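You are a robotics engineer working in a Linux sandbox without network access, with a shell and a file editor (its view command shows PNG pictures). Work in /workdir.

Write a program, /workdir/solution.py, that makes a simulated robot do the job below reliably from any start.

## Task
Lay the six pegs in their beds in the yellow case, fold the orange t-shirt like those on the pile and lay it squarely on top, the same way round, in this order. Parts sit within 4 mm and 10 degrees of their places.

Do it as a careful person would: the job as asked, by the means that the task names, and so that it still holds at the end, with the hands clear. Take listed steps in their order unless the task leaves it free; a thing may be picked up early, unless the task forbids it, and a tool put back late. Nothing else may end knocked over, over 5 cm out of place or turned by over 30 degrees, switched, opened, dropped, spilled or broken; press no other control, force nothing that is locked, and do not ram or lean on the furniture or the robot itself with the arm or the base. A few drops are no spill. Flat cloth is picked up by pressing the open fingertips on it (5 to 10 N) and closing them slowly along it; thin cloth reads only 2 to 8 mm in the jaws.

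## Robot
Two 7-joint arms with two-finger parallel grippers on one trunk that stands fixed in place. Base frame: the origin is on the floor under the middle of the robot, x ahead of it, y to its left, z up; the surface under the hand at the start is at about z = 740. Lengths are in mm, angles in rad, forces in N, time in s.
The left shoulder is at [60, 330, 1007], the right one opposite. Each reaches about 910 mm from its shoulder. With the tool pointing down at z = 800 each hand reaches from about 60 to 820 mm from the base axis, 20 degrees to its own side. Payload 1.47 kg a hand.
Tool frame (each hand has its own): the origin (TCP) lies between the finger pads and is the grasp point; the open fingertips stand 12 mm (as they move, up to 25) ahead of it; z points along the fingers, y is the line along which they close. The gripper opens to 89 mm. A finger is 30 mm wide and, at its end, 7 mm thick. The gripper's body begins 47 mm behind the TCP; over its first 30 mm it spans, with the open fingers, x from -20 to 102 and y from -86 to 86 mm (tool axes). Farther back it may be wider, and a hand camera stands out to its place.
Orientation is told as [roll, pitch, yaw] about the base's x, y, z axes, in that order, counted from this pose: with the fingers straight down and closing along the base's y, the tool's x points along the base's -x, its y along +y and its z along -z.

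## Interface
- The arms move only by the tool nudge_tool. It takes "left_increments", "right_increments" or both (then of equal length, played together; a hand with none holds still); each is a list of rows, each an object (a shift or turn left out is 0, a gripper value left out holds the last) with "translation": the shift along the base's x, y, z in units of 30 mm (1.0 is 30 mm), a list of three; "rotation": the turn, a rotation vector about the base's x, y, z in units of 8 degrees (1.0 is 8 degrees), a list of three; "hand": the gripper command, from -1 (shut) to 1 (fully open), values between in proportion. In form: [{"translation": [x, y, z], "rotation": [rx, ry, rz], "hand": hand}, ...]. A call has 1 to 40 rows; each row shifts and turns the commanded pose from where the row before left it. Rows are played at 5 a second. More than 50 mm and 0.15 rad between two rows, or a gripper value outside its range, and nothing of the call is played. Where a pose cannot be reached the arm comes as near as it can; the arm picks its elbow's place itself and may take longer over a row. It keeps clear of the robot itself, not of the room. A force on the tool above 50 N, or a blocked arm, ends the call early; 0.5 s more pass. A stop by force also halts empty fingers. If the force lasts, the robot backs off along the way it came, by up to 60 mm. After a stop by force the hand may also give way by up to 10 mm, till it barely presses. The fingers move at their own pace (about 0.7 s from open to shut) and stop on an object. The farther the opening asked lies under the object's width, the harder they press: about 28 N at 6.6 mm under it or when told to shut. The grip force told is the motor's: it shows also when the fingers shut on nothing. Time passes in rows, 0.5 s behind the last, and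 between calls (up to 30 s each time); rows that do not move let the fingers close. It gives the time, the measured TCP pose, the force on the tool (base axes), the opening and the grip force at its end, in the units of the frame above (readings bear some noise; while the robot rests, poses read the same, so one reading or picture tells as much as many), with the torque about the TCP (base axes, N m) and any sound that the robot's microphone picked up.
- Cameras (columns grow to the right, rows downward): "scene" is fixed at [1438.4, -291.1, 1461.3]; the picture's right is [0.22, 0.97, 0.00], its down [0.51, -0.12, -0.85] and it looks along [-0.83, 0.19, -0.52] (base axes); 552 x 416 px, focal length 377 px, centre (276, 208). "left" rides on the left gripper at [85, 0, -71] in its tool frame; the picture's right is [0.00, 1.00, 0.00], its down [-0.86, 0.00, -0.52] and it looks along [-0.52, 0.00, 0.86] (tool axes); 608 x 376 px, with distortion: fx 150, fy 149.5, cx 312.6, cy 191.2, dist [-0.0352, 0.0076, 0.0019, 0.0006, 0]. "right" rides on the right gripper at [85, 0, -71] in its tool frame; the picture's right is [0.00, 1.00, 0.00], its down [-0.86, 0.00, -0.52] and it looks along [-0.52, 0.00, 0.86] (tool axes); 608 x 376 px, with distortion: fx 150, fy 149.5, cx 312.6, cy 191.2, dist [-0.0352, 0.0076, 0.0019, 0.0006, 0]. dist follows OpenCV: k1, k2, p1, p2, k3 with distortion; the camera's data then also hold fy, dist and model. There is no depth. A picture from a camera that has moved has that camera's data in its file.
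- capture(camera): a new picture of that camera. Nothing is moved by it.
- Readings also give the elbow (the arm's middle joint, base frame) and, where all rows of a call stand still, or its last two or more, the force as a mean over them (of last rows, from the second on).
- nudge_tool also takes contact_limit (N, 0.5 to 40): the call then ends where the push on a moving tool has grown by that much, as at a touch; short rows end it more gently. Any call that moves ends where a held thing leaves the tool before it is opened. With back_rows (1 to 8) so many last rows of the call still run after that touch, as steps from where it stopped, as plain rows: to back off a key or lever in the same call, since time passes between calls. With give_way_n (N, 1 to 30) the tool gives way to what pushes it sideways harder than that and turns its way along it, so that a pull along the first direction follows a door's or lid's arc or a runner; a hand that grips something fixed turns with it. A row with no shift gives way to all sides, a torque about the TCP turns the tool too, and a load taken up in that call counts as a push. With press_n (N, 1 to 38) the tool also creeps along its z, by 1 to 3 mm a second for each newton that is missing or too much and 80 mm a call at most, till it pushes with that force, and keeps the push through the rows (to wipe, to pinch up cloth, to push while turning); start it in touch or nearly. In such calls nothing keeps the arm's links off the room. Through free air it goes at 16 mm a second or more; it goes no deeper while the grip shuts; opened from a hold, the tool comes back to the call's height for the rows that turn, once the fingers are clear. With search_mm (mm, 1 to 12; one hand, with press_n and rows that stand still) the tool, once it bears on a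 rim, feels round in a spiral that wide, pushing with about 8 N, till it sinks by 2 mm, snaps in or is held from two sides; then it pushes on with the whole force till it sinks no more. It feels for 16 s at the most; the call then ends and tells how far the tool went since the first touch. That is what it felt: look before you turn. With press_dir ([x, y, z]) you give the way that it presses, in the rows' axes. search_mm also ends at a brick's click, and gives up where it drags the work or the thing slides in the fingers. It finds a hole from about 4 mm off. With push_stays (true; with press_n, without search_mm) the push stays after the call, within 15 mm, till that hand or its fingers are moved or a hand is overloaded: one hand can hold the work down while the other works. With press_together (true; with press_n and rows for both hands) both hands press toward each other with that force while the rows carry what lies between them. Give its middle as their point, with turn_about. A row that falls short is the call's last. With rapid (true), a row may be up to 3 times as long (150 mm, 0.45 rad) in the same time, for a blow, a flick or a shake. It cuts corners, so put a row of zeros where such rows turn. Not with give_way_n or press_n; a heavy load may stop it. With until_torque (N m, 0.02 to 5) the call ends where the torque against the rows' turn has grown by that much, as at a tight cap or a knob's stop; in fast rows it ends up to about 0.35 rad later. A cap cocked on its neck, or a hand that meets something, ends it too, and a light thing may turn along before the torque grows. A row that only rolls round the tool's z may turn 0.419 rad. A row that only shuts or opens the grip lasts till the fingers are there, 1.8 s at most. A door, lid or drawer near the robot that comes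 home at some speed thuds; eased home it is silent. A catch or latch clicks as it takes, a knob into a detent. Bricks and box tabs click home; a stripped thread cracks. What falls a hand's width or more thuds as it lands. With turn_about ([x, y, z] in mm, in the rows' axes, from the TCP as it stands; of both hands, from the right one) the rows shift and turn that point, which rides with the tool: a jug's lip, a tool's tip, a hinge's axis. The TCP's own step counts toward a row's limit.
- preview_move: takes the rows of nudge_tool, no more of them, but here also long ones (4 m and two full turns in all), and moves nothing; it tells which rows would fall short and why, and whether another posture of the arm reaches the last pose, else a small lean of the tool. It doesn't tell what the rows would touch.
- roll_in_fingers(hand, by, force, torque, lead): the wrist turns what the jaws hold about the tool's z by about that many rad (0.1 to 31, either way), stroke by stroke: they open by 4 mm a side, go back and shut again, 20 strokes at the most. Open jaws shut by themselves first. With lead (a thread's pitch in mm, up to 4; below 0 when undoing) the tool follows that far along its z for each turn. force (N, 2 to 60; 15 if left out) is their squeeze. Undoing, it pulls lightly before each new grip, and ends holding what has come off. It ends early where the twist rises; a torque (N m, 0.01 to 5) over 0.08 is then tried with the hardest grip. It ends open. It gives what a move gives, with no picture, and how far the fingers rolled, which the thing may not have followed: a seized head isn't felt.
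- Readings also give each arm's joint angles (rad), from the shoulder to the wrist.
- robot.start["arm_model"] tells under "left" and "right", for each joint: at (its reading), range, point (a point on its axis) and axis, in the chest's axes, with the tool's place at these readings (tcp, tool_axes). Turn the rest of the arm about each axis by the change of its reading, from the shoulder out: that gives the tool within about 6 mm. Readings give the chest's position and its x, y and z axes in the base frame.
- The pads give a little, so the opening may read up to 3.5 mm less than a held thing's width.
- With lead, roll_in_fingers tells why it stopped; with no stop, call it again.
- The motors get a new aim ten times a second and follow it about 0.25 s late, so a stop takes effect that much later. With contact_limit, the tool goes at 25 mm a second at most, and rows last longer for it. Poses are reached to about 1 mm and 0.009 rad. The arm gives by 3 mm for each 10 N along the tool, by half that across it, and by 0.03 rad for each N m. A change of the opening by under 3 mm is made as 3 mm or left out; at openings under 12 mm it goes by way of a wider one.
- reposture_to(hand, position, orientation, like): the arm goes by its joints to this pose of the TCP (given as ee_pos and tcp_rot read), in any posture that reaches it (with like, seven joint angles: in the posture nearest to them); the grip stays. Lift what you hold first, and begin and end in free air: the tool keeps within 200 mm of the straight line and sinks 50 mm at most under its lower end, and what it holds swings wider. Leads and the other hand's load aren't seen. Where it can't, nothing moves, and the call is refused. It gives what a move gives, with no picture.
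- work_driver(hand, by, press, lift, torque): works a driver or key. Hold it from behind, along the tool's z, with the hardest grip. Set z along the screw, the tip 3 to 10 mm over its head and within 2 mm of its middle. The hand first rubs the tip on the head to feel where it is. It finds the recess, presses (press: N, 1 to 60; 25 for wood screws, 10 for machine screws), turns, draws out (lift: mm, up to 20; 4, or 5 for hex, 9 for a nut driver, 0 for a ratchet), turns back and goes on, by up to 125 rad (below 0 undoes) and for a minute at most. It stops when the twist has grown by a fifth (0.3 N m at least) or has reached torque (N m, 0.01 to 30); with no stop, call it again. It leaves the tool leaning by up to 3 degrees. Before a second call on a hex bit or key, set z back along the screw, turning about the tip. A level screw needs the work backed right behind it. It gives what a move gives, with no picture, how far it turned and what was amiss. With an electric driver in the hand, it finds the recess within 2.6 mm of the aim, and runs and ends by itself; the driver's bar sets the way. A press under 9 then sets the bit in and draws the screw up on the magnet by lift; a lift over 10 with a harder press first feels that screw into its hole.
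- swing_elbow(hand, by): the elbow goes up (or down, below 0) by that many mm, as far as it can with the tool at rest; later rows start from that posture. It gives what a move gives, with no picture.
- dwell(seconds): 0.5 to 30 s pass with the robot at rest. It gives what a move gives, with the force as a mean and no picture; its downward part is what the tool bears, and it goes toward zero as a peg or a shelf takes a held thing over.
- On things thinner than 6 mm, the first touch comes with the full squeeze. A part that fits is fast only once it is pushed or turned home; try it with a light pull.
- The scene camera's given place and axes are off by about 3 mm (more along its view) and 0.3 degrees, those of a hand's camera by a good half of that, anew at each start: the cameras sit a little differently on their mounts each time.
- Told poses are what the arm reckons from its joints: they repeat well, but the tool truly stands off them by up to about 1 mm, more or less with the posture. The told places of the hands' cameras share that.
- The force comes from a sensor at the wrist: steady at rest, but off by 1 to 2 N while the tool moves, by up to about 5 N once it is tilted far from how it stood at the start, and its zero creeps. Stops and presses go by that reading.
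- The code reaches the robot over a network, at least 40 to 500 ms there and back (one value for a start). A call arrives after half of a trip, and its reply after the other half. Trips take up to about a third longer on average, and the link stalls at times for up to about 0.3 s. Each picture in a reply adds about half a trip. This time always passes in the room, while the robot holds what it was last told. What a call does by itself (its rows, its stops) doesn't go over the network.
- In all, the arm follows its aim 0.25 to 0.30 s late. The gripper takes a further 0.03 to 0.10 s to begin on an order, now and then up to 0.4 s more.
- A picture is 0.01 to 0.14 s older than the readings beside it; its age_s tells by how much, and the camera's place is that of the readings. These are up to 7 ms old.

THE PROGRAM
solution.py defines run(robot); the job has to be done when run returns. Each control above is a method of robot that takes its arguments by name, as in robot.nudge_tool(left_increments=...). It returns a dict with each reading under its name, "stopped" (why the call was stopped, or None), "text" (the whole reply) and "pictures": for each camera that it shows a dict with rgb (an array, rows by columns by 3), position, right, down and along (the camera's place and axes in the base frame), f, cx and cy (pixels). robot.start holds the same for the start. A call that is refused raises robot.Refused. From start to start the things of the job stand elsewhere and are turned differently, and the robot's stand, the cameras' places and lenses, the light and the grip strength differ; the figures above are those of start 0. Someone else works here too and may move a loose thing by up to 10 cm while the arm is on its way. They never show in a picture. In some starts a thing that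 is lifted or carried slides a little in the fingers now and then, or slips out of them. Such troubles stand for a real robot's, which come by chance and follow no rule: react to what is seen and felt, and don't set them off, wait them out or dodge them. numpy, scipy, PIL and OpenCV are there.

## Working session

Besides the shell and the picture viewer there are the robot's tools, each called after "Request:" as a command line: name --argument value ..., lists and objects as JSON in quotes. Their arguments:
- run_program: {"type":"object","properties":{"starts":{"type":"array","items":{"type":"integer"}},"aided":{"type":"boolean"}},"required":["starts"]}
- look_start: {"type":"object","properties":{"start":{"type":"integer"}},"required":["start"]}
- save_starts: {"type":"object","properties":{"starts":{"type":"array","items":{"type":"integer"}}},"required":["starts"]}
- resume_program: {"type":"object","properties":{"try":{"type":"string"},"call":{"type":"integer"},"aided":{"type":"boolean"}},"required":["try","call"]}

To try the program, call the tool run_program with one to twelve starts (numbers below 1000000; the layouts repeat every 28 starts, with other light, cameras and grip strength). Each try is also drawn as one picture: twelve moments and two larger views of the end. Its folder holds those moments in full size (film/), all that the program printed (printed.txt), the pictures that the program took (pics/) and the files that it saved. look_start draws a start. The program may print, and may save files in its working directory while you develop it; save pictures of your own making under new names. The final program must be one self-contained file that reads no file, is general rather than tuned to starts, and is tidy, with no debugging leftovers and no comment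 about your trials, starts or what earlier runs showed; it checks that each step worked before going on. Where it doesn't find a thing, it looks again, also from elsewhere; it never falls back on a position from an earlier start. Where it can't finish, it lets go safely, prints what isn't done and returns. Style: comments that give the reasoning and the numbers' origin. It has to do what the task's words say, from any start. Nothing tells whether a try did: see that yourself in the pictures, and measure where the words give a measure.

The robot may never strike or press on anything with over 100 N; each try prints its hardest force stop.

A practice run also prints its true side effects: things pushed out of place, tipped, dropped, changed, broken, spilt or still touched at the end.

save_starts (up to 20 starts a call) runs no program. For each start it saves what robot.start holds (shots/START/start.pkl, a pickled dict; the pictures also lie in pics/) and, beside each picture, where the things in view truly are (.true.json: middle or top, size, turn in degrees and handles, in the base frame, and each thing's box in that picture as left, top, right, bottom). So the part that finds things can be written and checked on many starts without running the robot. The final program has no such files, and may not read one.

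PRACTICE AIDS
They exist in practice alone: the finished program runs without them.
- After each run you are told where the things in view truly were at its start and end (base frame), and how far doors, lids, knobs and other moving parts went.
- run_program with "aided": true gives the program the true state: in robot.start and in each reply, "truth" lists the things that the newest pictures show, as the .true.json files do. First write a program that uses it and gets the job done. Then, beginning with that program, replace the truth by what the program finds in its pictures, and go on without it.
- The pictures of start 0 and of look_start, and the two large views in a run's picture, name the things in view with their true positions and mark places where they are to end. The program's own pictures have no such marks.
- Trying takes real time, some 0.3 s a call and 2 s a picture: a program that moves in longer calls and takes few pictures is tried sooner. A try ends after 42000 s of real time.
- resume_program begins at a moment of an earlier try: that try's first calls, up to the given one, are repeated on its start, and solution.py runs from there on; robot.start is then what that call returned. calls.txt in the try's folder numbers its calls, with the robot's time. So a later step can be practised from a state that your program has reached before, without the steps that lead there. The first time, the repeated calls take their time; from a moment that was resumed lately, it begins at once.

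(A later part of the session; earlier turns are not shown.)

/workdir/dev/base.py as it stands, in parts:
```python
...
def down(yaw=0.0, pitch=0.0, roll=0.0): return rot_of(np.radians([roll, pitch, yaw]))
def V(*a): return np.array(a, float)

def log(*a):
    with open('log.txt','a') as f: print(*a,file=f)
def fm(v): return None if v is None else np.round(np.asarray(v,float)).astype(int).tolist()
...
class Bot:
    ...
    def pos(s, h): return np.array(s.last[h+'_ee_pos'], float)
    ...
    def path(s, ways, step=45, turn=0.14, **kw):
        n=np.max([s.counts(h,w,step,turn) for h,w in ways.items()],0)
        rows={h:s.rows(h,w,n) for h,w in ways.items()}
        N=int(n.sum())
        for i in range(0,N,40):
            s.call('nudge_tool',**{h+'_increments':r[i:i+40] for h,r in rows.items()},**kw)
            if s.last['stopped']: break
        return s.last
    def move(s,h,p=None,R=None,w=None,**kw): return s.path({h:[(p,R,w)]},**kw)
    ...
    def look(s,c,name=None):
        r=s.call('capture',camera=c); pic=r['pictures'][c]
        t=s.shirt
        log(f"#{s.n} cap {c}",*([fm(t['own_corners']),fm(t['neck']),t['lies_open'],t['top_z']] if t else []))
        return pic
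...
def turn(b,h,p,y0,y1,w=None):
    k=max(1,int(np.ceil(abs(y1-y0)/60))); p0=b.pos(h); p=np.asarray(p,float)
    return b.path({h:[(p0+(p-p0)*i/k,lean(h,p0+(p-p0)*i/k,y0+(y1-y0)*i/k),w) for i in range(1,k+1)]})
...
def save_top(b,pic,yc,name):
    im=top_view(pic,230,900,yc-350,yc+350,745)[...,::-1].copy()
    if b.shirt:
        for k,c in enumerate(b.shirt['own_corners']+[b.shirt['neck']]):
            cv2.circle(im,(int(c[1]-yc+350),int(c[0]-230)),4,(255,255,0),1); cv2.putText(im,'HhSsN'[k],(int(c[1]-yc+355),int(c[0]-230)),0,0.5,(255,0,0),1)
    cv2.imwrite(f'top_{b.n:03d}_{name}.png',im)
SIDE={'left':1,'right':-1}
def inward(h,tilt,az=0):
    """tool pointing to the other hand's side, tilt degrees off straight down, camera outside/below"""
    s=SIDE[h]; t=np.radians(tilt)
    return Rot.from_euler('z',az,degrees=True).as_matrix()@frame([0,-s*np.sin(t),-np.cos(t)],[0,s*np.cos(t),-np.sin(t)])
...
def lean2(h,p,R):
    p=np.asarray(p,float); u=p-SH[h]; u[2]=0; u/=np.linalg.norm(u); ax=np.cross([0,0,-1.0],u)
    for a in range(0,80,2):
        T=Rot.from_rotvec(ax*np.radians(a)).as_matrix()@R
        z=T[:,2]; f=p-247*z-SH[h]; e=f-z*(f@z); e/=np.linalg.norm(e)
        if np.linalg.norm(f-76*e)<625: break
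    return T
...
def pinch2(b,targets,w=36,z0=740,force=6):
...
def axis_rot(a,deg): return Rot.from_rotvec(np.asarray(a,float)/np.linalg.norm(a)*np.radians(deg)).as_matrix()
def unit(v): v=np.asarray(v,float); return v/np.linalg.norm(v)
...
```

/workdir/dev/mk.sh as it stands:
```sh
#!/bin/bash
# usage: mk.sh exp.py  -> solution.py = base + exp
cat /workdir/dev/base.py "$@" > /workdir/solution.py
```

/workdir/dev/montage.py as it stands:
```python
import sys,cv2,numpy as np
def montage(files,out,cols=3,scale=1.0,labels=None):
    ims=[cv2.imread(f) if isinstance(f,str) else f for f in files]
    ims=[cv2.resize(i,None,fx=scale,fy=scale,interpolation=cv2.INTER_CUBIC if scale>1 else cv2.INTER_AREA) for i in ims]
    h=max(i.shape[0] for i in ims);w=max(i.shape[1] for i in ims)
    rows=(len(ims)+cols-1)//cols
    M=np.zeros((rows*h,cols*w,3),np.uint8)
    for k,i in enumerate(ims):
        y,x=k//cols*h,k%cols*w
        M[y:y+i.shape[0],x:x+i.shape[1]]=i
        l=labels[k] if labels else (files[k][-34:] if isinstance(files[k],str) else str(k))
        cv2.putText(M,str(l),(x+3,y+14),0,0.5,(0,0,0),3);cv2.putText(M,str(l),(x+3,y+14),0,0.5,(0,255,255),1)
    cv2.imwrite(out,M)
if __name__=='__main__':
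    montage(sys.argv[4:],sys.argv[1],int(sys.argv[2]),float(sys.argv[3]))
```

View /workdir/tmp/m1.png

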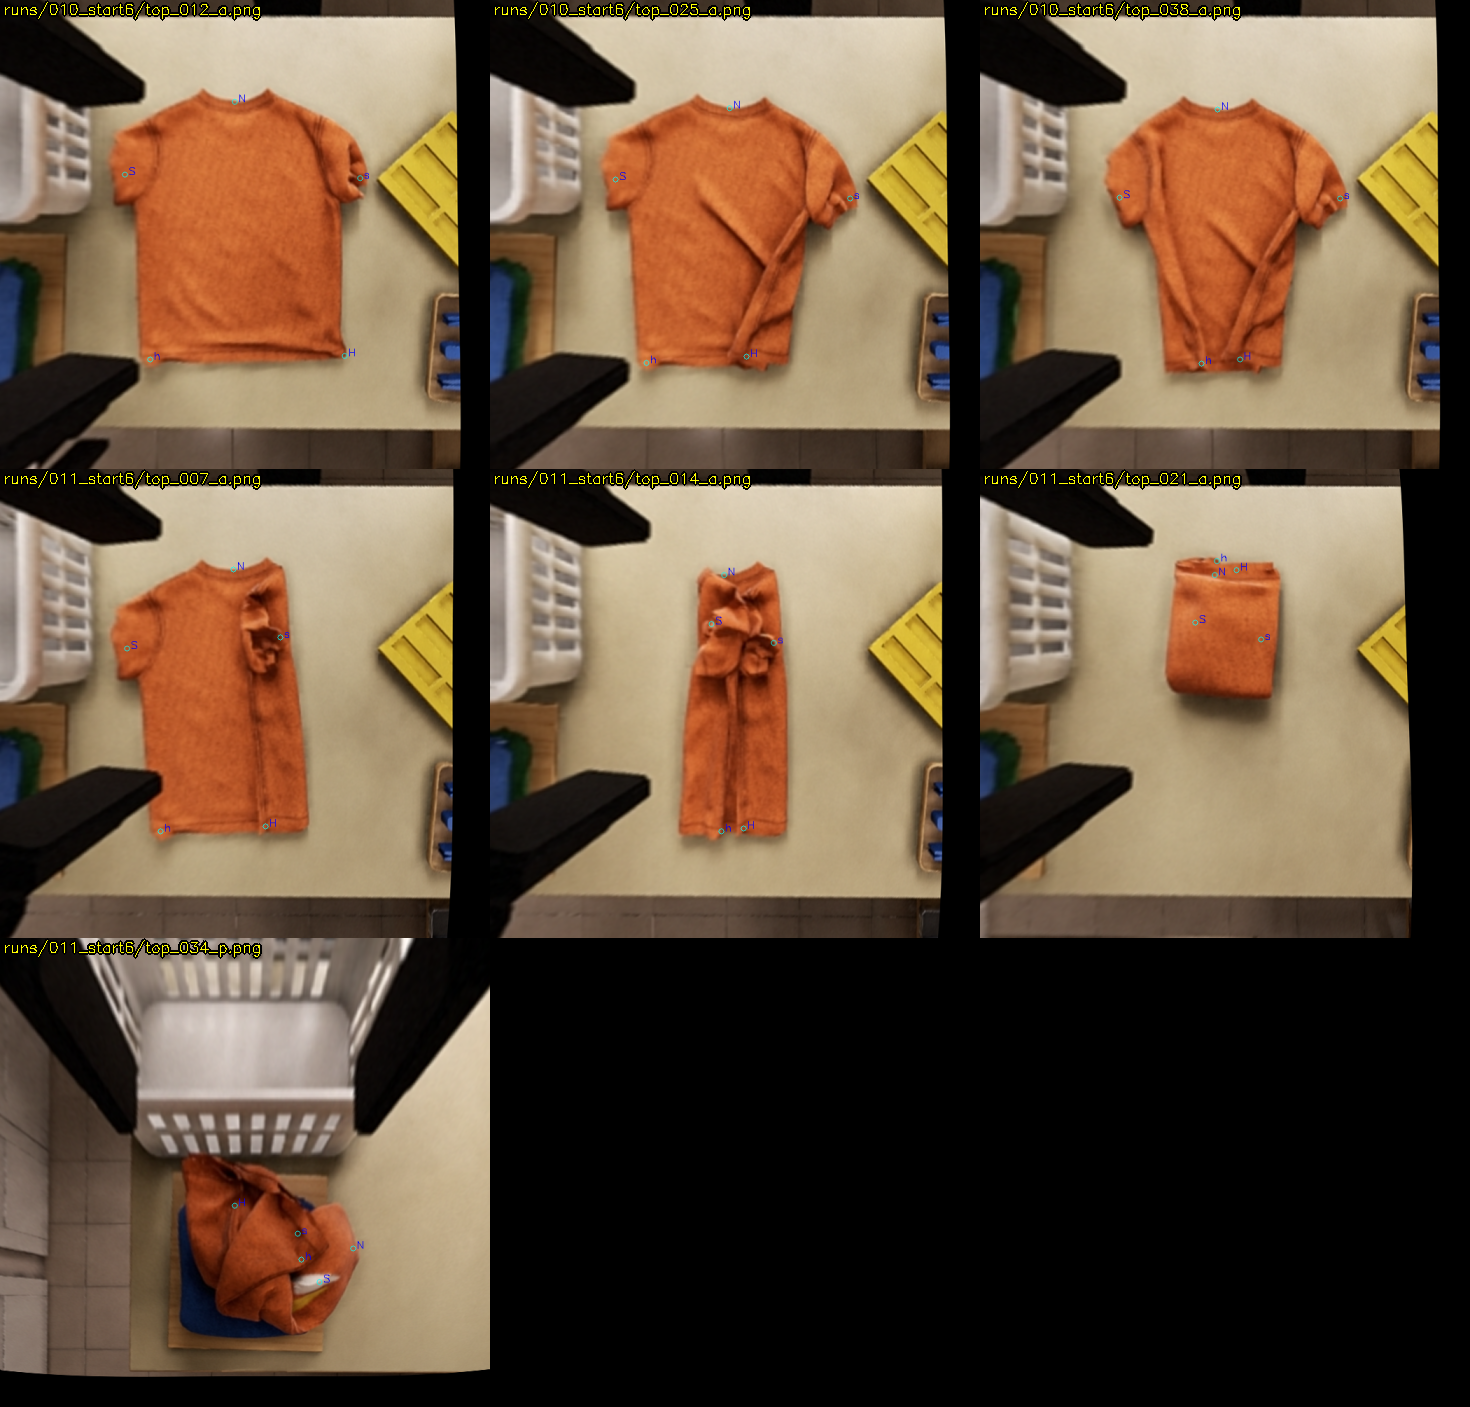

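```bash
cd /workdir; cat > dev/e9.py <<'E'
def release(b,hs,away,w=24):
    b.path({h:[(b.pos(h)+[0,0,2],None,w),(b.pos(h)+[0,0,4],None,w),(b.pos(h)+[0,0,6],None,w),(b.pos(h)+away+[0,0,30],None,w),(b.pos(h)+away+[0,0,70],None,w)] for h in hs})
def arc(h,start,end,R0,R1,rise,n=6,drop=14):
    out=[];rv=Rot.from_matrix(R1@R0.T).as_rotvec()
    for t in np.linspace(0,1,n+1)[1:]:
        T=Rot.from_rotvec(rv*t).as_matrix()@R0
        q=start+(end-start)*(1-np.cos(np.pi*t))/2+[0,0,rise*np.sin(np.pi*t)+drop*t+2]
        T=lean2(h,q+[0,0,25],T)
        out.append((q-T[:,2]*25,T,None))
    return out
def peek(b,yc,name='a'):
    b.path({'left':[(V(500,yc+10,1000),lean2('left',V(500,yc,1000),axis_rot([1,0,0],10)@inward('left',0)),89)],'right':[(V(450,yc-280,1000),down(-225),36)]})
    save_top(b,b.look('left'),yc,name)
def run(robot):
    b=Bot(robot); yc=-42
    o=V(743,-48,740);v=unit([-371,-9,0]);u=np.cross(v,[0,0,1])
    P=lambda a,c,z=0:o+u*a+v*c+[0,0,z]
    log(fm(b.shirt['own_corners']),fm(b.shirt['neck']),u)
    half=88
    for s,edge in ((1,186),(-1,172)):
        far,near=('left','right') if s>0 else ('right','left')
        R={far:down(-180),near:inward(near,15)}
        pts={far:(136,22),near:(edge-16,285)}
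        ex={far:4,near:22}
        b.path({h:[(P(SIDE[h]*150,pts[h][1]+40,200),lean2(h,P(SIDE[h]*150,pts[h][1]+40,200),down(-180+SIDE[h]*45)),36),(P(s*a,c,130),lean2(h,P(s*a,c,130),R[h]),36)] for h,(a,c) in pts.items()})
        pinch2(b,{h:(P(s*a,c),R[h]) for h,(a,c) in pts.items()})
        b.path({h:arc(h,P(s*a,c),P(s*(2*(half+ex[h])-a),c),R[h],axis_rot([1,0,0],s*25)@R[h] if h==far else inward(h,30),0.7*(a-half-ex[h])+5) for h,(a,c) in pts.items()},step=25)
        release(b,SIDE,-u*s*15)
        peek(b,yc)
    R={h:inward(h,15) for h in SIDE}
    b.path({h:[(P(SIDE[h]*66,8,130),lean2(h,P(SIDE[h]*66,8,130),R[h]),36)] for h in SIDE})
    pinch2(b,{h:(P(SIDE[h]*66,6),R[h]) for h in SIDE})
    b.path({h:arc(h,P(SIDE[h]*66,6),P(SIDE[h]*66,352),R[h],axis_rot([0,1,0],-15)@R[h],130,n=8,drop=18) for h in SIDE},step=30)
    release(b,SIDE,v*15)
    peek(b,yc)
    b.path({'left':[(V(450,yc+300,900),inward('left',45),None)],'right':[(P(0,360,150),down(-270),70)]})
    pinch2(b,{'right':(P(0,345),down(-270))},w=70)
    b.look('left')
    b.path({'right':[(P(0,325,110),None,None),(P(0,220,270),None,None)]})
    b.look('scene');b.look('left')
    pile=V(695,-417,787)
    turn(b,'right',pile+[60,0,270],-270,-90)
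    b.look('scene')
    R=axis_rot([0,1,0],-20)@down(-90)
    b.path({'right':[(q-lean2('right',q,R)[:,2]*25,lean2('right',q,R),None) for q in (pile+[105,0,215],pile+[90,0,170],pile+[20,0,125],pile+[-40,0,65],pile+[-62,0,22])]},step=25)
    b.look('scene')
    release(b,['right'],V(-20,0,0),w=30)
    b.move('right',V(660,-417,950),lean2('right',V(660,-417,950),down(-180)),w=89)
    save_top(b,b.look('right'),-417,'p');b.look('scene')
E
dev/mk.sh dev/e9.py
```

```text
(no output)
```

Request:
resume_program --try "runs/010_start6" --call 44 --aided true

```text
start 6: the program ran to its end; ended at 188 s after 36 calls; force stops 0; side effects: none; picture: runs/012_start6/film.png
truly, at the start (base frame, mm): yellow peg case middle [507.0, 258.0, 747.0], turned 43.0 degrees; blue storm peg middle [683.0, 277.0, 752.0], turned 91.0 degrees; blue storm peg middle [690.0, 371.0, 752.0], turned 78.0 degrees; blue storm peg middle [726.0, 274.0, 752.0], turned -91.0 degrees; blue storm peg middle [734.0, 367.0, 752.0], turned -101.0 degrees; blue storm peg middle [770.0, 270.0, 752.0], turned 89.0 degrees; blue storm peg middle [778.0, 364.0, 752.0], turned 80.0 degrees; orange t-shirt middle [431.0, -400.0, 778.0], its own corners (two of the hem, then the upper outer ends) [[528.0, -368.0, 747.0], [436.0, -364.0, 745.0], [363.0, -327.0, 748.0], [466.0, -495.0, 745.0]], the middle of its top edge [337.0, -440.0, 755.0], 23% lying open; laundry soap bar middle [530.0, 790.0, 875.0], turned -160.0 degrees
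truly, at the end (base frame, mm): yellow peg case middle [507.0, 258.0, 747.0], turned 43.0 degrees; blue storm peg middle [683.0, 277.0, 752.0], turned 91.0 degrees; blue storm peg middle [690.0, 371.0, 752.0], turned 78.0 degrees; blue storm peg middle [726.0, 274.0, 752.0], turned -91.0 degrees; blue storm peg middle [734.0, 367.0, 752.0], turned -101.0 degrees; blue storm peg middle [770.0, 270.0, 752.0], turned 89.0 degrees; blue storm peg middle [778.0, 364.0, 752.0], turned 80.0 degrees; orange t-shirt middle [683.0, -416.0, 807.0], its own corners (two of the hem, then the upper outer ends) [[642.0, -424.0, 811.0], [589.0, -346.0, 817.0], [750.0, -342.0, 820.0], [658.0, -486.0, 804.0]], the middle of its top edge [627.0, -418.0, 812.0], 24% lying open; folded blue t-shirt middle [695.0, -417.0, 776.0], turned 89.0 degrees; folded green t-shirt middle [691.0, -412.0, 756.0], turned 88.0 degrees; t-shirt pile board middle [691.0, -414.0, 743.0], turned 89.0 degrees; small white clothes basket middle [427.0, -419.0, 785.0], turned 91.0 degrees; peg tray middle [730.0, 320.0, 746.0], turned 85.0 degrees
truly, parts that move: blue mailer right front ear turns from 90 (shut) to 0 (open) degrees: -0 at the start, -0 to -0 on the way, -0 at the end; blue mailer front wall turns from 90 (shut) to 0 (open) degrees: 0 at the start, 0 to 0 on the way, 0 at the end; blue mailer left front ear turns from 90 (shut) to 0 (open) degrees: -0 at the start, -0 to -0 on the way, -0 at the end
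```

```bash
cd /workdir; R=$(ls -d runs/* | tail -1); cut -c1-200 $R/log.txt; python3 dev/montage.py tmp/m1.png 4 0.6 $R/top_*.png $(ls $R/pics/*.png | tail -8)
```

```text
[[738, 102, 746], [743, -176, 751], [479, -212, 741], [484, 124, 741]] [375, -55, 742] [-0.02425163  0.99970589  0.        ]
#1 nudge t=107.7 real=13 L=[718, 87, 870] 36.0 0.1 [0, 0, 0] R=[454, 115, 870] 36.0 0.0 [0, 0, 0] 
#2 nudge t=109.1 real=12 L=[717, 88, 771] 36.0 0.1 [0, -1, 0] R=[454, 110, 773] 36.0 0.1 [0, 0, 0] 
#3 nudge t=115.6 real=122 L=[718, 86, 766] 2.8 24.9 [-1, -1, 6] R=[456, 112, 770] 5.2 3.9 [1, 0, 6] 
#4 nudge t=118.5 real=54 L=[711, -6, 775] 2.8 24.7 [0, 0, 2] R=[455, -18, 776] 5.2 3.0 [0, 0, 4] 
#5 nudge t=120.5 real=38 L=[711, -21, 845] 23.9 0.0 [0, 0, 0] R=[455, -33, 843] 23.9 0.0 [0, 0, 0] 
#6 nudge t=124.4 real=10 L=[499, -31, 998] 88.3 0.0 [0, 0, 0] R=[451, -321, 1000] 36.0 0.2 [0, 0, 0] 
#7 cap left [[737, -13, 750], [749, -161, 751], [487, -211, 741], [451, 10, 767]] [376, -55, 742] 0.7 779.0
#8 nudge t=128.9 real=11 L=[462, -212, 870] 35.6 0.0 [0, -1, 0] R=[724, -185, 869] 36.0 0.1 [0, 0, 0] 
#9 nudge t=131.2 real=24 L=[462, -204, 773] 35.6 0.0 [0, 0, 1] R=[724, -185, 772] 36.0 0.1 [0, 0, 0] 
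#10 nudge t=134.0 real=57 L=[465, -207, 770] 4.3 24.5 [1, -1, 5] R=[725, -183, 767] 2.0 24.6 [-2, 1, 6] 
#11 nudge t=136.2 real=47 L=[457, -106, 776] 4.3 24.8 [0, -1, 5] R=[717, -89, 775] 2.0 24.5 [-1, 0, 0] 
#12 nudge t=138.9 real=37 L=[456, -91, 842] 24.4 0.0 [0, -1, 1] R=[717, -74, 844] 23.9 0.0 [0, 0, 0] 
#13 nudge t=141.7 real=7 L=[500, -31, 1001] 88.8 0.0 [0, 0, 0] R=[450, -322, 999] 36.0 0.1 [0, 0, 0] 
#14 cap left [[738, -37, 750], [739, -92, 758], [460, -128, 752], [457, 9, 766]] [380, -52, 742] 0.51 779.0
#15 nudge t=145.0 real=6 L=[734, 17, 872] 35.6 0.2 [0, -1, 1] R=[738, -114, 871] 36.0 0.0 [0, 0, 0] 
#16 nudge t=147.2 real=19 L=[733, 26, 774] 35.6 0.0 [0, -1, 0] R=[738, -121, 774] 36.0 0.1 [0, 0, 0] 
#17 nudge t=150.1 real=40 L=[734, 22, 767] 3.2 19.6 [-3, 0, 6] R=[739, -118, 770] 4.3 24.9 [-1, 0, 6] 
#18 nudge t=155.0 real=86 L=[382, 16, 780] 3.2 20.6 [0, -1, 1] R=[386, -129, 778] 4.3 24.8 [0, 0, 1] 
#19 nudge t=157.0 real=29 L=[368, 16, 849] 23.9 0.1 [0, -1, 0] R=[371, -129, 849] 24.4 0.1 [0, 0, 0] 
#20 nudge t=159.2 real=21 L=[500, -31, 1000] 88.8 0.1 [0, 0, 0] R=[450, -322, 999] 36.4 0.1 [0, 0, 0] 
#21 cap left [[364, -46, 742], [368, -112, 743], [466, -139, 749], [456, 7, 755]] [387, -54, 741] 0.27 779.0
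#22 nudge t=162.2 real=5 L=[450, 258, 900] 88.8 0.0 [-1, 0, 1] R=[382, -56, 889] 70.4 0.0 [0, 0, 0] 
#23 nudge t=163.9 real=9 L=[450, 258, 900] 88.8 0.0 [-1, 0, 1] R=[399, -56, 766] 70.4 0.6 [0, 0, 2] 
#24 nudge t=167.4 real=58 L=[449, 258, 900] 88.8 0.1 [-1, 0, 1] R=[400, -56, 771] 8.0 24.6 [2, 0, 7] 
#25 cap left [[393, -46, 741], [351, -101, 742], [444, -138, 750], [436, 5, 758]] [399, -57, 746] 0.24 787.0
#26 nudge t=170.1 real=40 L=[449, 258, 900] 88.8 0.1 [-1, 0, 1] R=[521, -53, 1007] 8.0 24.4 [0, 0, 0] 
#27 cap scene [[519, -43, 972], [473, -65, 972], [478, -102, 897], [532, 15, 934]] [520, -54, 982] 0.13 1010.0
#28 cap left [[519, -43, 972], [473, -67, 970], [481, -105, 897], [532, 15, 934]] [520, -54, 982] 0.13 1010.0
#29 nudge t=176.8 real=90 L=[450, 258, 900] 88.8 0.2 [-1, -1, 1] R=[754, -418, 1058] 7.1 23.1 [0, 0, 0] 
#30 cap scene [[767, -429, 1023], [805, -395, 1014], [794, -351, 926], [753, -494, 979]] [762, -421, 1034] 0.13 1062.0
#31 nudge t=180.8 real=52 L=[450, 258, 900] 88.8 0.1 [-1, -1, 1] R=[624, -417, 832] 7.6 23.6 [0, 0, 0] 
#32 cap scene [[640, -426, 799], [643, -346, 802], [747, -342, 822], [657, -486, 804]] [633, -418, 809] 0.21 853.0
#33 nudge t=183.1 real=24 L=[450, 258, 900] 88.8 0.0 [-1, -1, 1] R=[604, -418, 903] 30.4 0.0 [0, 0, 0] 
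#34 nudge t=186.5 real=12 L=[450, 258, 900] 88.8 0.1 [-1, -1, 0] R=[660, -418, 949] 88.8 0.0 [0, 0, 0] 
#35 cap right [[642, -424, 811], [589, -346, 817], [750, -342, 820], [658, -486, 804]] [627, -418, 812] 0.24 851.0
#36 cap scene [[642, -424, 811], [589, -346, 817], [750, -342, 820], [658, -486, 804]] [627, -418, 812] 0.24 851.0
```

View /workdir/tmp/m1.png

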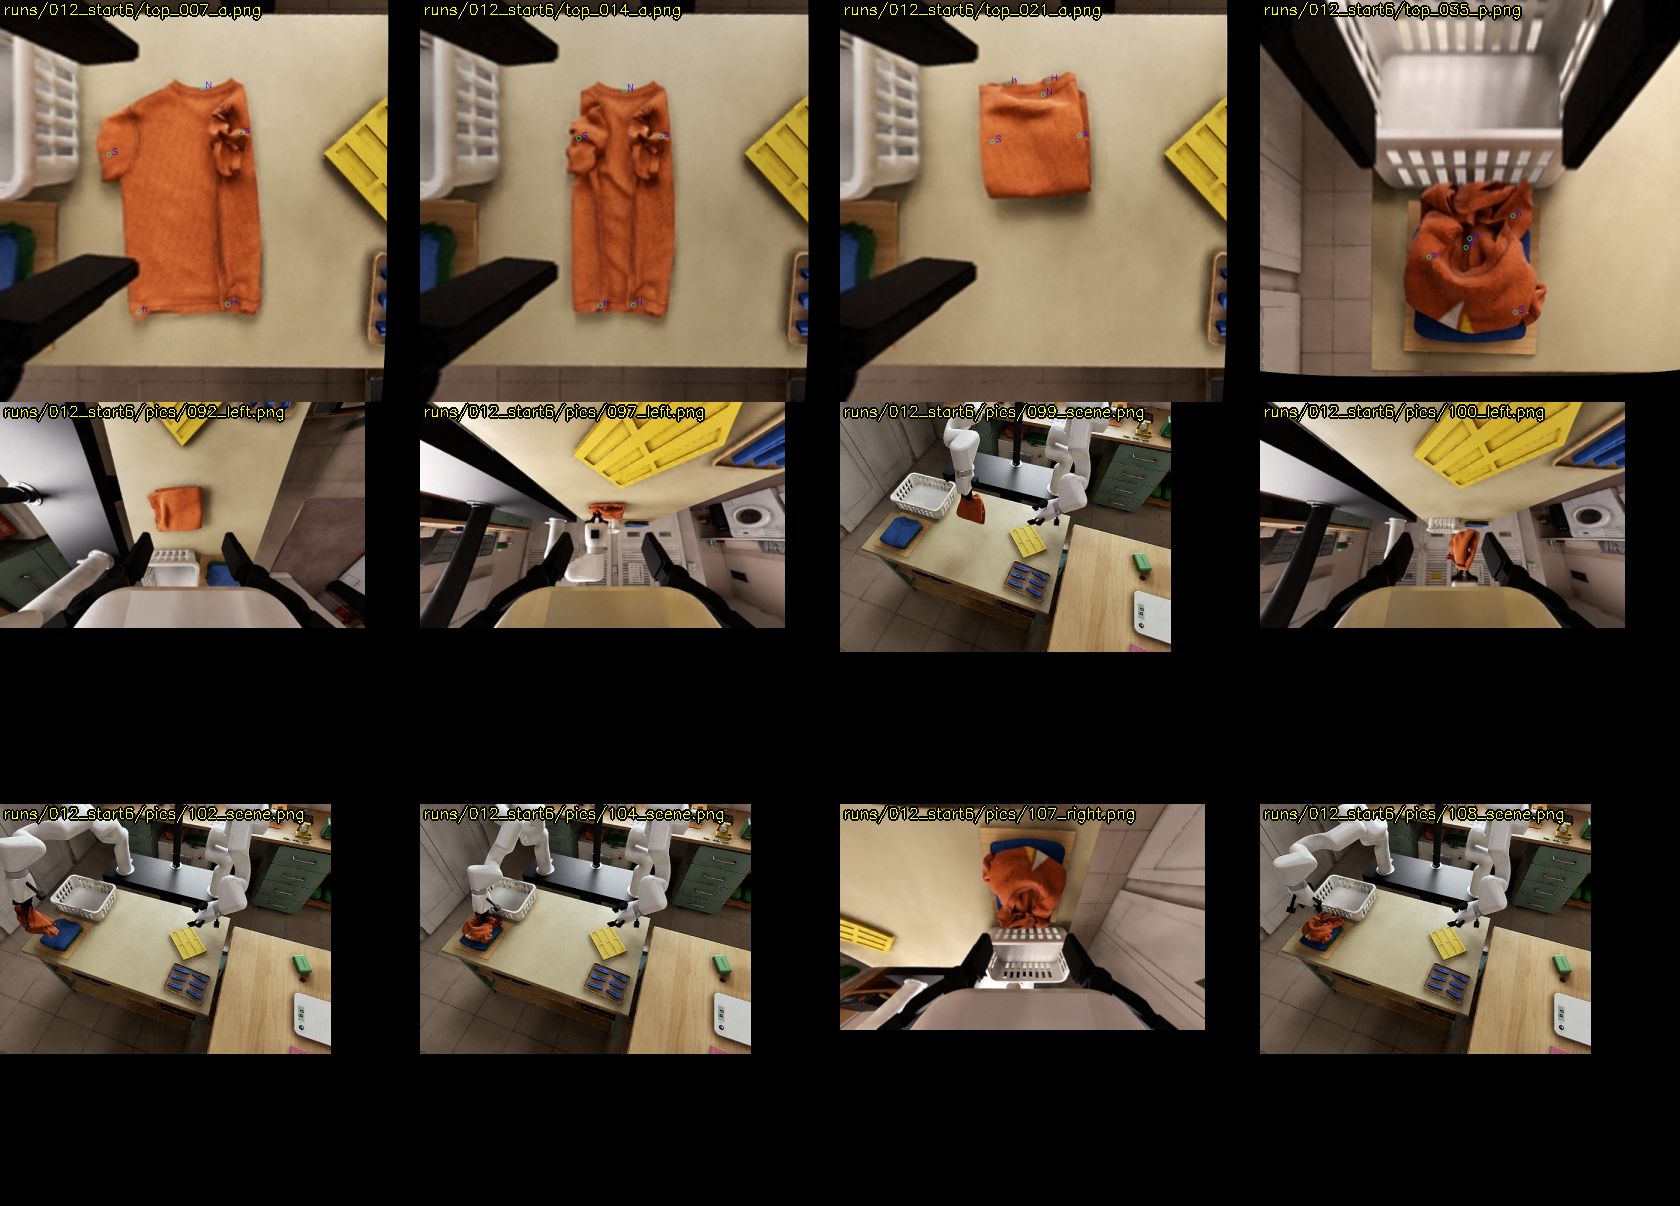

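```bash
cd /workdir; R=runs/012_start6; python3 - <<'E'
import cv2,numpy as np
R='runs/012_start6/pics/'
def c(f,x0,y0,x1,y1):
    im=cv2.imread(R+f)[y0:y1,x0:x1]; return cv2.resize(im,(480,480),interpolation=cv2.INTER_CUBIC)
a=[c('097_left.png',260,130,360,230),c('099_scene.png',170,120,270,220),c('100_left.png',290,200,390,300),c('102_scene.png',0,130,130,260),c('104_scene.png',40,150,160,270),c('107_right.png',210,30,410,230)]
cv2.imwrite('tmp/m1.png',np.vstack([np.hstack(a[:3]),np.hstack(a[3:])]))
E
ls $R/film
```

```text
00_102s.png
01_108s.png
02_116s.png
03_131s.png
04_139s.png
05_147s.png
06_157s.png
07_167s.png
08_170s.png
09_181s.png
10_187s.png
11_188s.png
```

View /workdir/tmp/m1.png

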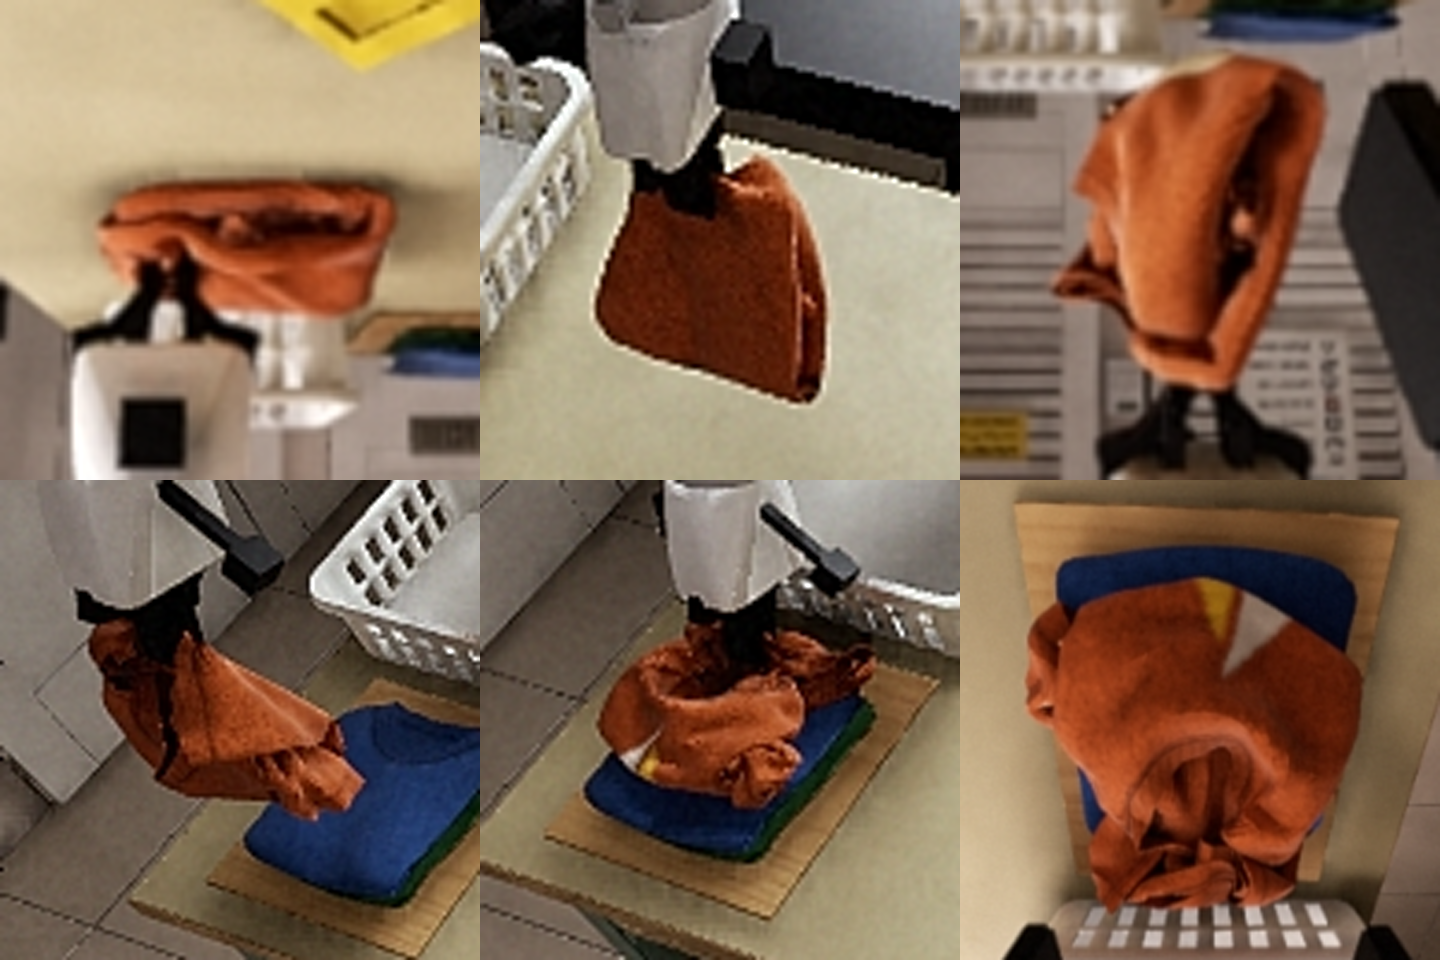

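View /workdir/runs/012_start6/film.png

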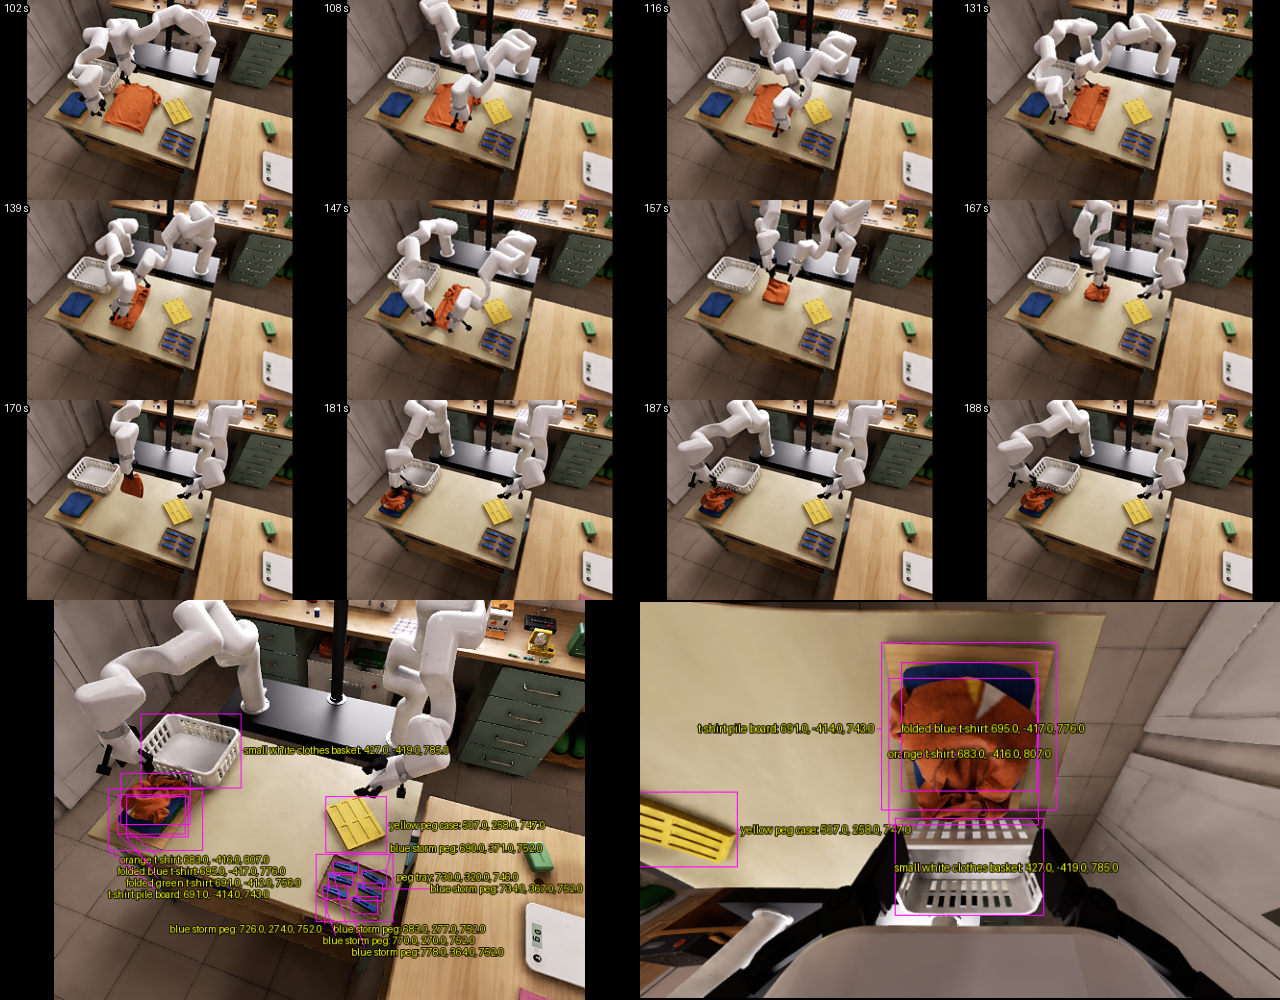

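```bash
cd /workdir; python3 - <<'E'
s=open('dev/e9.py').read()
head=s[:s.index('def run(')]
open('dev/base.py','a').write('\n'+head)
E
cat > dev/e10.py <<'E'
def run(robot):
    b=Bot(robot); yc=-42
    c=V(533,-64,740)
    b.path({'left':[(V(520,yc+200,880),inward('left',45),None)],'right':[(c+[0,0,150],down(-270),56)]})
    pinch2(b,{'right':(c,down(-270))},w=56)
    b.look('left')
    b.path({'right':[(c+[-15,0,100],None,None),(c+[-80,0,200],None,None),(c+[-110,0,270],None,None)]},step=30)
    b.look('scene');b.look('left')
    pile=V(695,-417,787)
    turn(b,'right',V(560,-150,1080),-270,-180)
    turn(b,'right',pile+[-100,0,280],-180,-90)
    b.look('scene')
    R=down(-90)
    b.path({'right':[(q-lean2('right',q,R)[:,2]*25,lean2('right',q,R),None) for q in (pile+[-110,0,195],pile+[-85,0,160],pile+[-10,0,110],pile+[45,0,55],pile+[72,0,15])]},step=25)
    b.look('scene')
    release(b,['right'],V(30,0,-15),w=30)
    b.move('right',V(660,-417,950),lean2('right',V(660,-417,950),down(-180)),w=89)
    save_top(b,b.look('right'),-417,'p');b.look('scene')
E
dev/mk.sh dev/e10.py; tail -5 runs/012_start6/calls.txt; sed -n 64,67p runs/012_start6/calls.txt
```

```text
76 181.1 s capture
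77 183.1 s nudge_tool
78 186.5 s nudge_tool
79 186.8 s capture
80 187.3 s capture
64 159.2 s nudge_tool
65 159.4 s capture
66 162.2 s nudge_tool
67 163.9 s nudge_tool
```

Request:
resume_program --try "runs/012_start6" --call 65 --aided true

```text
start 6: the program ran to its end; ended at 190 s after 16 calls; force stops 0; side effects: none; picture: runs/013_start6/film.png
truly, at the start (base frame, mm): yellow peg case middle [507.0, 258.0, 747.0], turned 43.0 degrees; blue storm peg middle [683.0, 277.0, 752.0], turned 91.0 degrees; blue storm peg middle [690.0, 371.0, 752.0], turned 78.0 degrees; blue storm peg middle [726.0, 274.0, 752.0], turned -91.0 degrees; blue storm peg middle [734.0, 367.0, 752.0], turned -101.0 degrees; blue storm peg middle [770.0, 270.0, 752.0], turned 89.0 degrees; blue storm peg middle [778.0, 364.0, 752.0], turned 80.0 degrees; orange t-shirt middle [431.0, -400.0, 778.0], its own corners (two of the hem, then the upper outer ends) [[528.0, -368.0, 747.0], [436.0, -364.0, 745.0], [363.0, -327.0, 748.0], [466.0, -495.0, 745.0]], the middle of its top edge [337.0, -440.0, 755.0], 23% lying open; laundry soap bar middle [530.0, 790.0, 875.0], turned -160.0 degrees
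truly, at the end (base frame, mm): yellow peg case middle [507.0, 258.0, 747.0], turned 43.0 degrees; blue storm peg middle [683.0, 277.0, 752.0], turned 91.0 degrees; blue storm peg middle [690.0, 371.0, 752.0], turned 78.0 degrees; blue storm peg middle [726.0, 274.0, 752.0], turned -91.0 degrees; blue storm peg middle [734.0, 367.0, 752.0], turned -101.0 degrees; blue storm peg middle [770.0, 270.0, 752.0], turned 89.0 degrees; blue storm peg middle [778.0, 364.0, 752.0], turned 80.0 degrees; orange t-shirt middle [734.0, -419.0, 804.0], its own corners (two of the hem, then the upper outer ends) [[653.0, -464.0, 799.0], [653.0, -388.0, 793.0], [689.0, -323.0, 790.0], [707.0, -486.0, 816.0]], the middle of its top edge [652.0, -430.0, 790.0], 24% lying open; folded blue t-shirt middle [695.0, -417.0, 776.0], turned 89.0 degrees; folded green t-shirt middle [691.0, -412.0, 756.0], turned 88.0 degrees; t-shirt pile board middle [691.0, -414.0, 743.0], turned 89.0 degrees; small white clothes basket middle [427.0, -419.0, 785.0], turned 91.0 degrees; peg tray middle [730.0, 320.0, 746.0], turned 85.0 degrees
truly, parts that move: blue mailer right front ear turns from 90 (shut) to 0 (open) degrees: -0 at the start, -0 to -0 on the way, -0 at the end; blue mailer front wall turns from 90 (shut) to 0 (open) degrees: 0 at the start, 0 to 0 on the way, 0 at the end; blue mailer left front ear turns from 90 (shut) to 0 (open) degrees: -0 at the start, -0 to -0 on the way, -0 at the end
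```

```bash
cd /workdir; R=$(ls -d runs/* | tail -1); cut -c1-200 $R/log.txt; cat > dev/crops.py <<'E'
"""crop each picture around the orange cloth and tile them"""
import sys,cv2,numpy as np
def crop(f,S=400):
    im=cv2.imread(f); h=cv2.cvtColor(im,cv2.COLOR_BGR2HSV)
    m=((h[...,0]<14)|(h[...,0]>175))&(h[...,1]>165)&(h[...,2]>45)
    m=cv2.morphologyEx(m.astype(np.uint8),cv2.MORPH_OPEN,np.ones((3,3),np.uint8))
    n,l,st,_=cv2.connectedComponentsWithStats(cv2.dilate(m,np.ones((7,7),np.uint8)))
    if n>1:
        x,y,w,hh,_=st[1+np.argmax(st[1:,4])]; r=int(max(w,hh)*0.65+14); cx,cy=x+w//2,y+hh//2
        im=cv2.copyMakeBorder(im,r,r,r,r,cv2.BORDER_CONSTANT)[cy:cy+2*r,cx:cx+2*r]
    im=cv2.resize(im,(S,S),interpolation=cv2.INTER_CUBIC if im.shape[0]<S else cv2.INTER_AREA)
    t='/'.join(f.split('/')[1::len(f.split('/'))-2]) if f.count('/')>1 else f
    cv2.putText(im,t[-34:],(3,13),0,0.42,(0,0,0),3);cv2.putText(im,t[-34:],(3,13),0,0.42,(0,255,255),1)
    return im
if __name__=='__main__':
    cols=int(sys.argv[1]);S=int(sys.argv[2]);a=[crop(f,S) for f in sys.argv[3:]]
    while len(a)%cols: a.append(np.zeros_like(a[0]))
    cv2.imwrite('tmp/m1.png',np.vstack([np.hstack(a[i:i+cols]) for i in range(0,len(a),cols)]))
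E
python3 dev/crops.py 4 380 $(ls $R/pics/*.png | tail -7) $R/top*
```

```text
#1 nudge t=162.9 real=6 L=[520, 156, 881] 88.8 0.1 [-2, -1, 1] R=[534, -64, 890] 56.4 0.0 [0, 0, 0] 
#2 nudge t=164.5 real=10 L=[520, 157, 881] 88.8 0.0 [-1, -1, 1] R=[532, -64, 768] 56.4 0.5 [0, 0, 2] 
#3 nudge t=167.6 real=52 L=[520, 156, 881] 88.8 0.0 [-1, -1, 1] R=[532, -62, 770] 8.0 24.3 [-1, 0, 6] 
#4 cap left [[386, -37, 742], [388, -108, 743], [480, -136, 750], [470, 0, 765]] [405, -52, 741] 0.24 787.0
#5 nudge t=170.9 real=49 L=[520, 157, 880] 88.8 0.0 [-1, -1, 1] R=[423, -65, 1007] 8.0 23.5 [0, 0, 0] 
#6 cap scene [[401, -17, 840], [388, -105, 838], [426, -140, 909], [418, 7, 918]] [403, -56, 852] 0.11 1014.0
#7 cap left [[406, -16, 840], [393, -104, 837], [428, -140, 909], [419, 7, 918]] [406, -55, 851] 0.11 1014.0
#8 nudge t=175.0 real=55 L=[520, 157, 880] 88.8 0.1 [-1, -1, 0] R=[559, -150, 1080] 6.9 21.2 [0, 0, 0] 
#9 nudge t=178.4 real=56 L=[520, 156, 880] 88.8 0.1 [-1, -1, 1] R=[596, -417, 1067] 6.4 21.0 [0, 0, 0] 
#10 cap scene [[618, -462, 894], [627, -389, 894], [589, -343, 945], [601, -486, 968]] [603, -423, 910] 0.12 1072.0
#11 nudge t=182.7 real=72 L=[520, 157, 881] 88.8 0.0 [-1, -1, 1] R=[765, -416, 828] 6.9 20.7 [-1, 0, 2] 
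#12 cap scene [[653, -461, 805], [655, -389, 793], [688, -323, 796], [707, -486, 816]] [656, -428, 795] 0.2 845.0
#13 nudge t=185.3 real=42 L=[520, 157, 881] 88.8 0.0 [-1, 0, 1] R=[792, -416, 840] 29.5 0.1 [0, 0, 0]  right hand out of reach, approached as far as the arm can: row 4 (row 4: the arm is stretched; sh
#14 nudge t=189.3 real=22 L=[520, 157, 881] 88.8 0.0 [-1, -1, 0] R=[660, -417, 949] 88.3 0.0 [0, 0, 0] 
#15 cap right [[653, -464, 799], [653, -388, 793], [689, -323, 790], [707, -486, 816]] [652, -430, 790] 0.24 839.0
#16 cap scene [[653, -464, 799], [653, -388, 793], [689, -323, 790], [707, -486, 816]] [652, -430, 790] 0.24 839.0
```

View /workdir/tmp/m1.png

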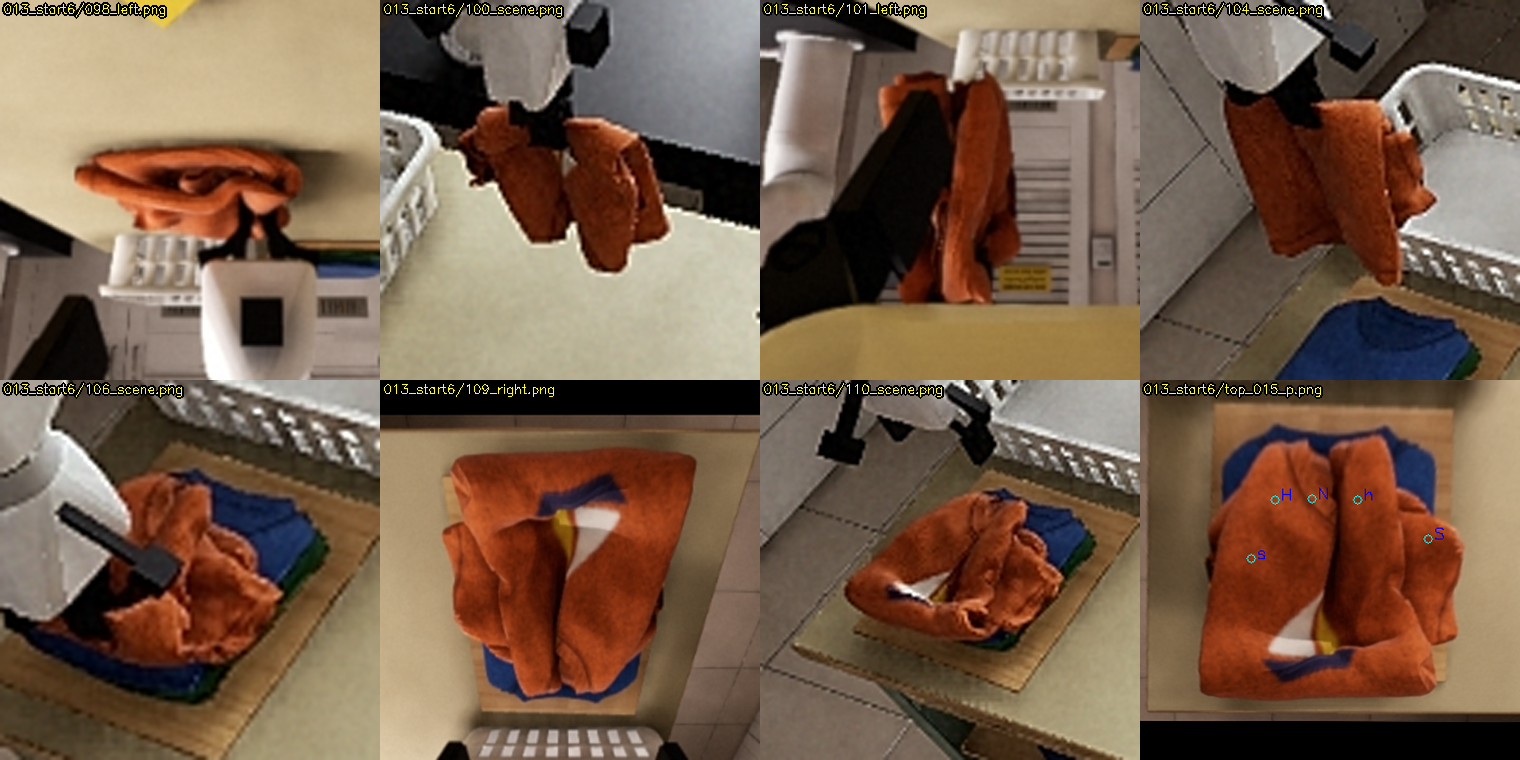

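```bash
cd /workdir; cat > dev/e11.py <<'E'
def run(robot):
    b=Bot(robot); yc=-42
    c=V(458,-66,740)
    R={h:down(-180) for h in SIDE}
    T={'left':c+[0,72,0],'right':c+[0,-72,0]}
    R={h:inward(h,0) for h in SIDE}
    R={'left':axis_rot([1,0,0],-25)@down(-180),'right':axis_rot([1,0,0],25)@down(-180)}
    b.path({h:[(T[h]+[0,SIDE[h]*50,130],R[h],50)] for h in SIDE})
    pinch2(b,{h:(T[h],R[h]) for h in SIDE},w=50)
    b.look('scene')
    def at(h,q,R): 
        Q=lean2(h,q+[0,0,25],R); return (q-Q[:,2]*25,Q,None)
    b.path({h:[at(h,T[h]+[0,0,12],R[h]),at(h,T[h]+[237,0,12],R[h])] for h in SIDE},step=25)
    release(b,['left'],V(0,25,0),w=34)
    b.move('left',V(600,60,950),lean2('left',V(600,60,950),inward('left',0)),w=89)
    b.look('left')
    pile=V(695,-417,787)
    Rr=down(-180)
    b.path({'right':[at('right',q,Rr) for q in (V(695,-220,800),V(695,-290,835),V(695,-380,830),V(695,-450,812),V(695,-490,802))]},step=25)
    b.look('scene')
    release(b,['right'],V(0,-25,-10),w=34)
    b.move('right',V(660,-417,950),lean2('right',V(660,-417,950),down(-180)),w=89)
    save_top(b,b.look('right'),-417,'p');b.look('scene')
E
dev/mk.sh dev/e11.py
```

```text
(no output)
```

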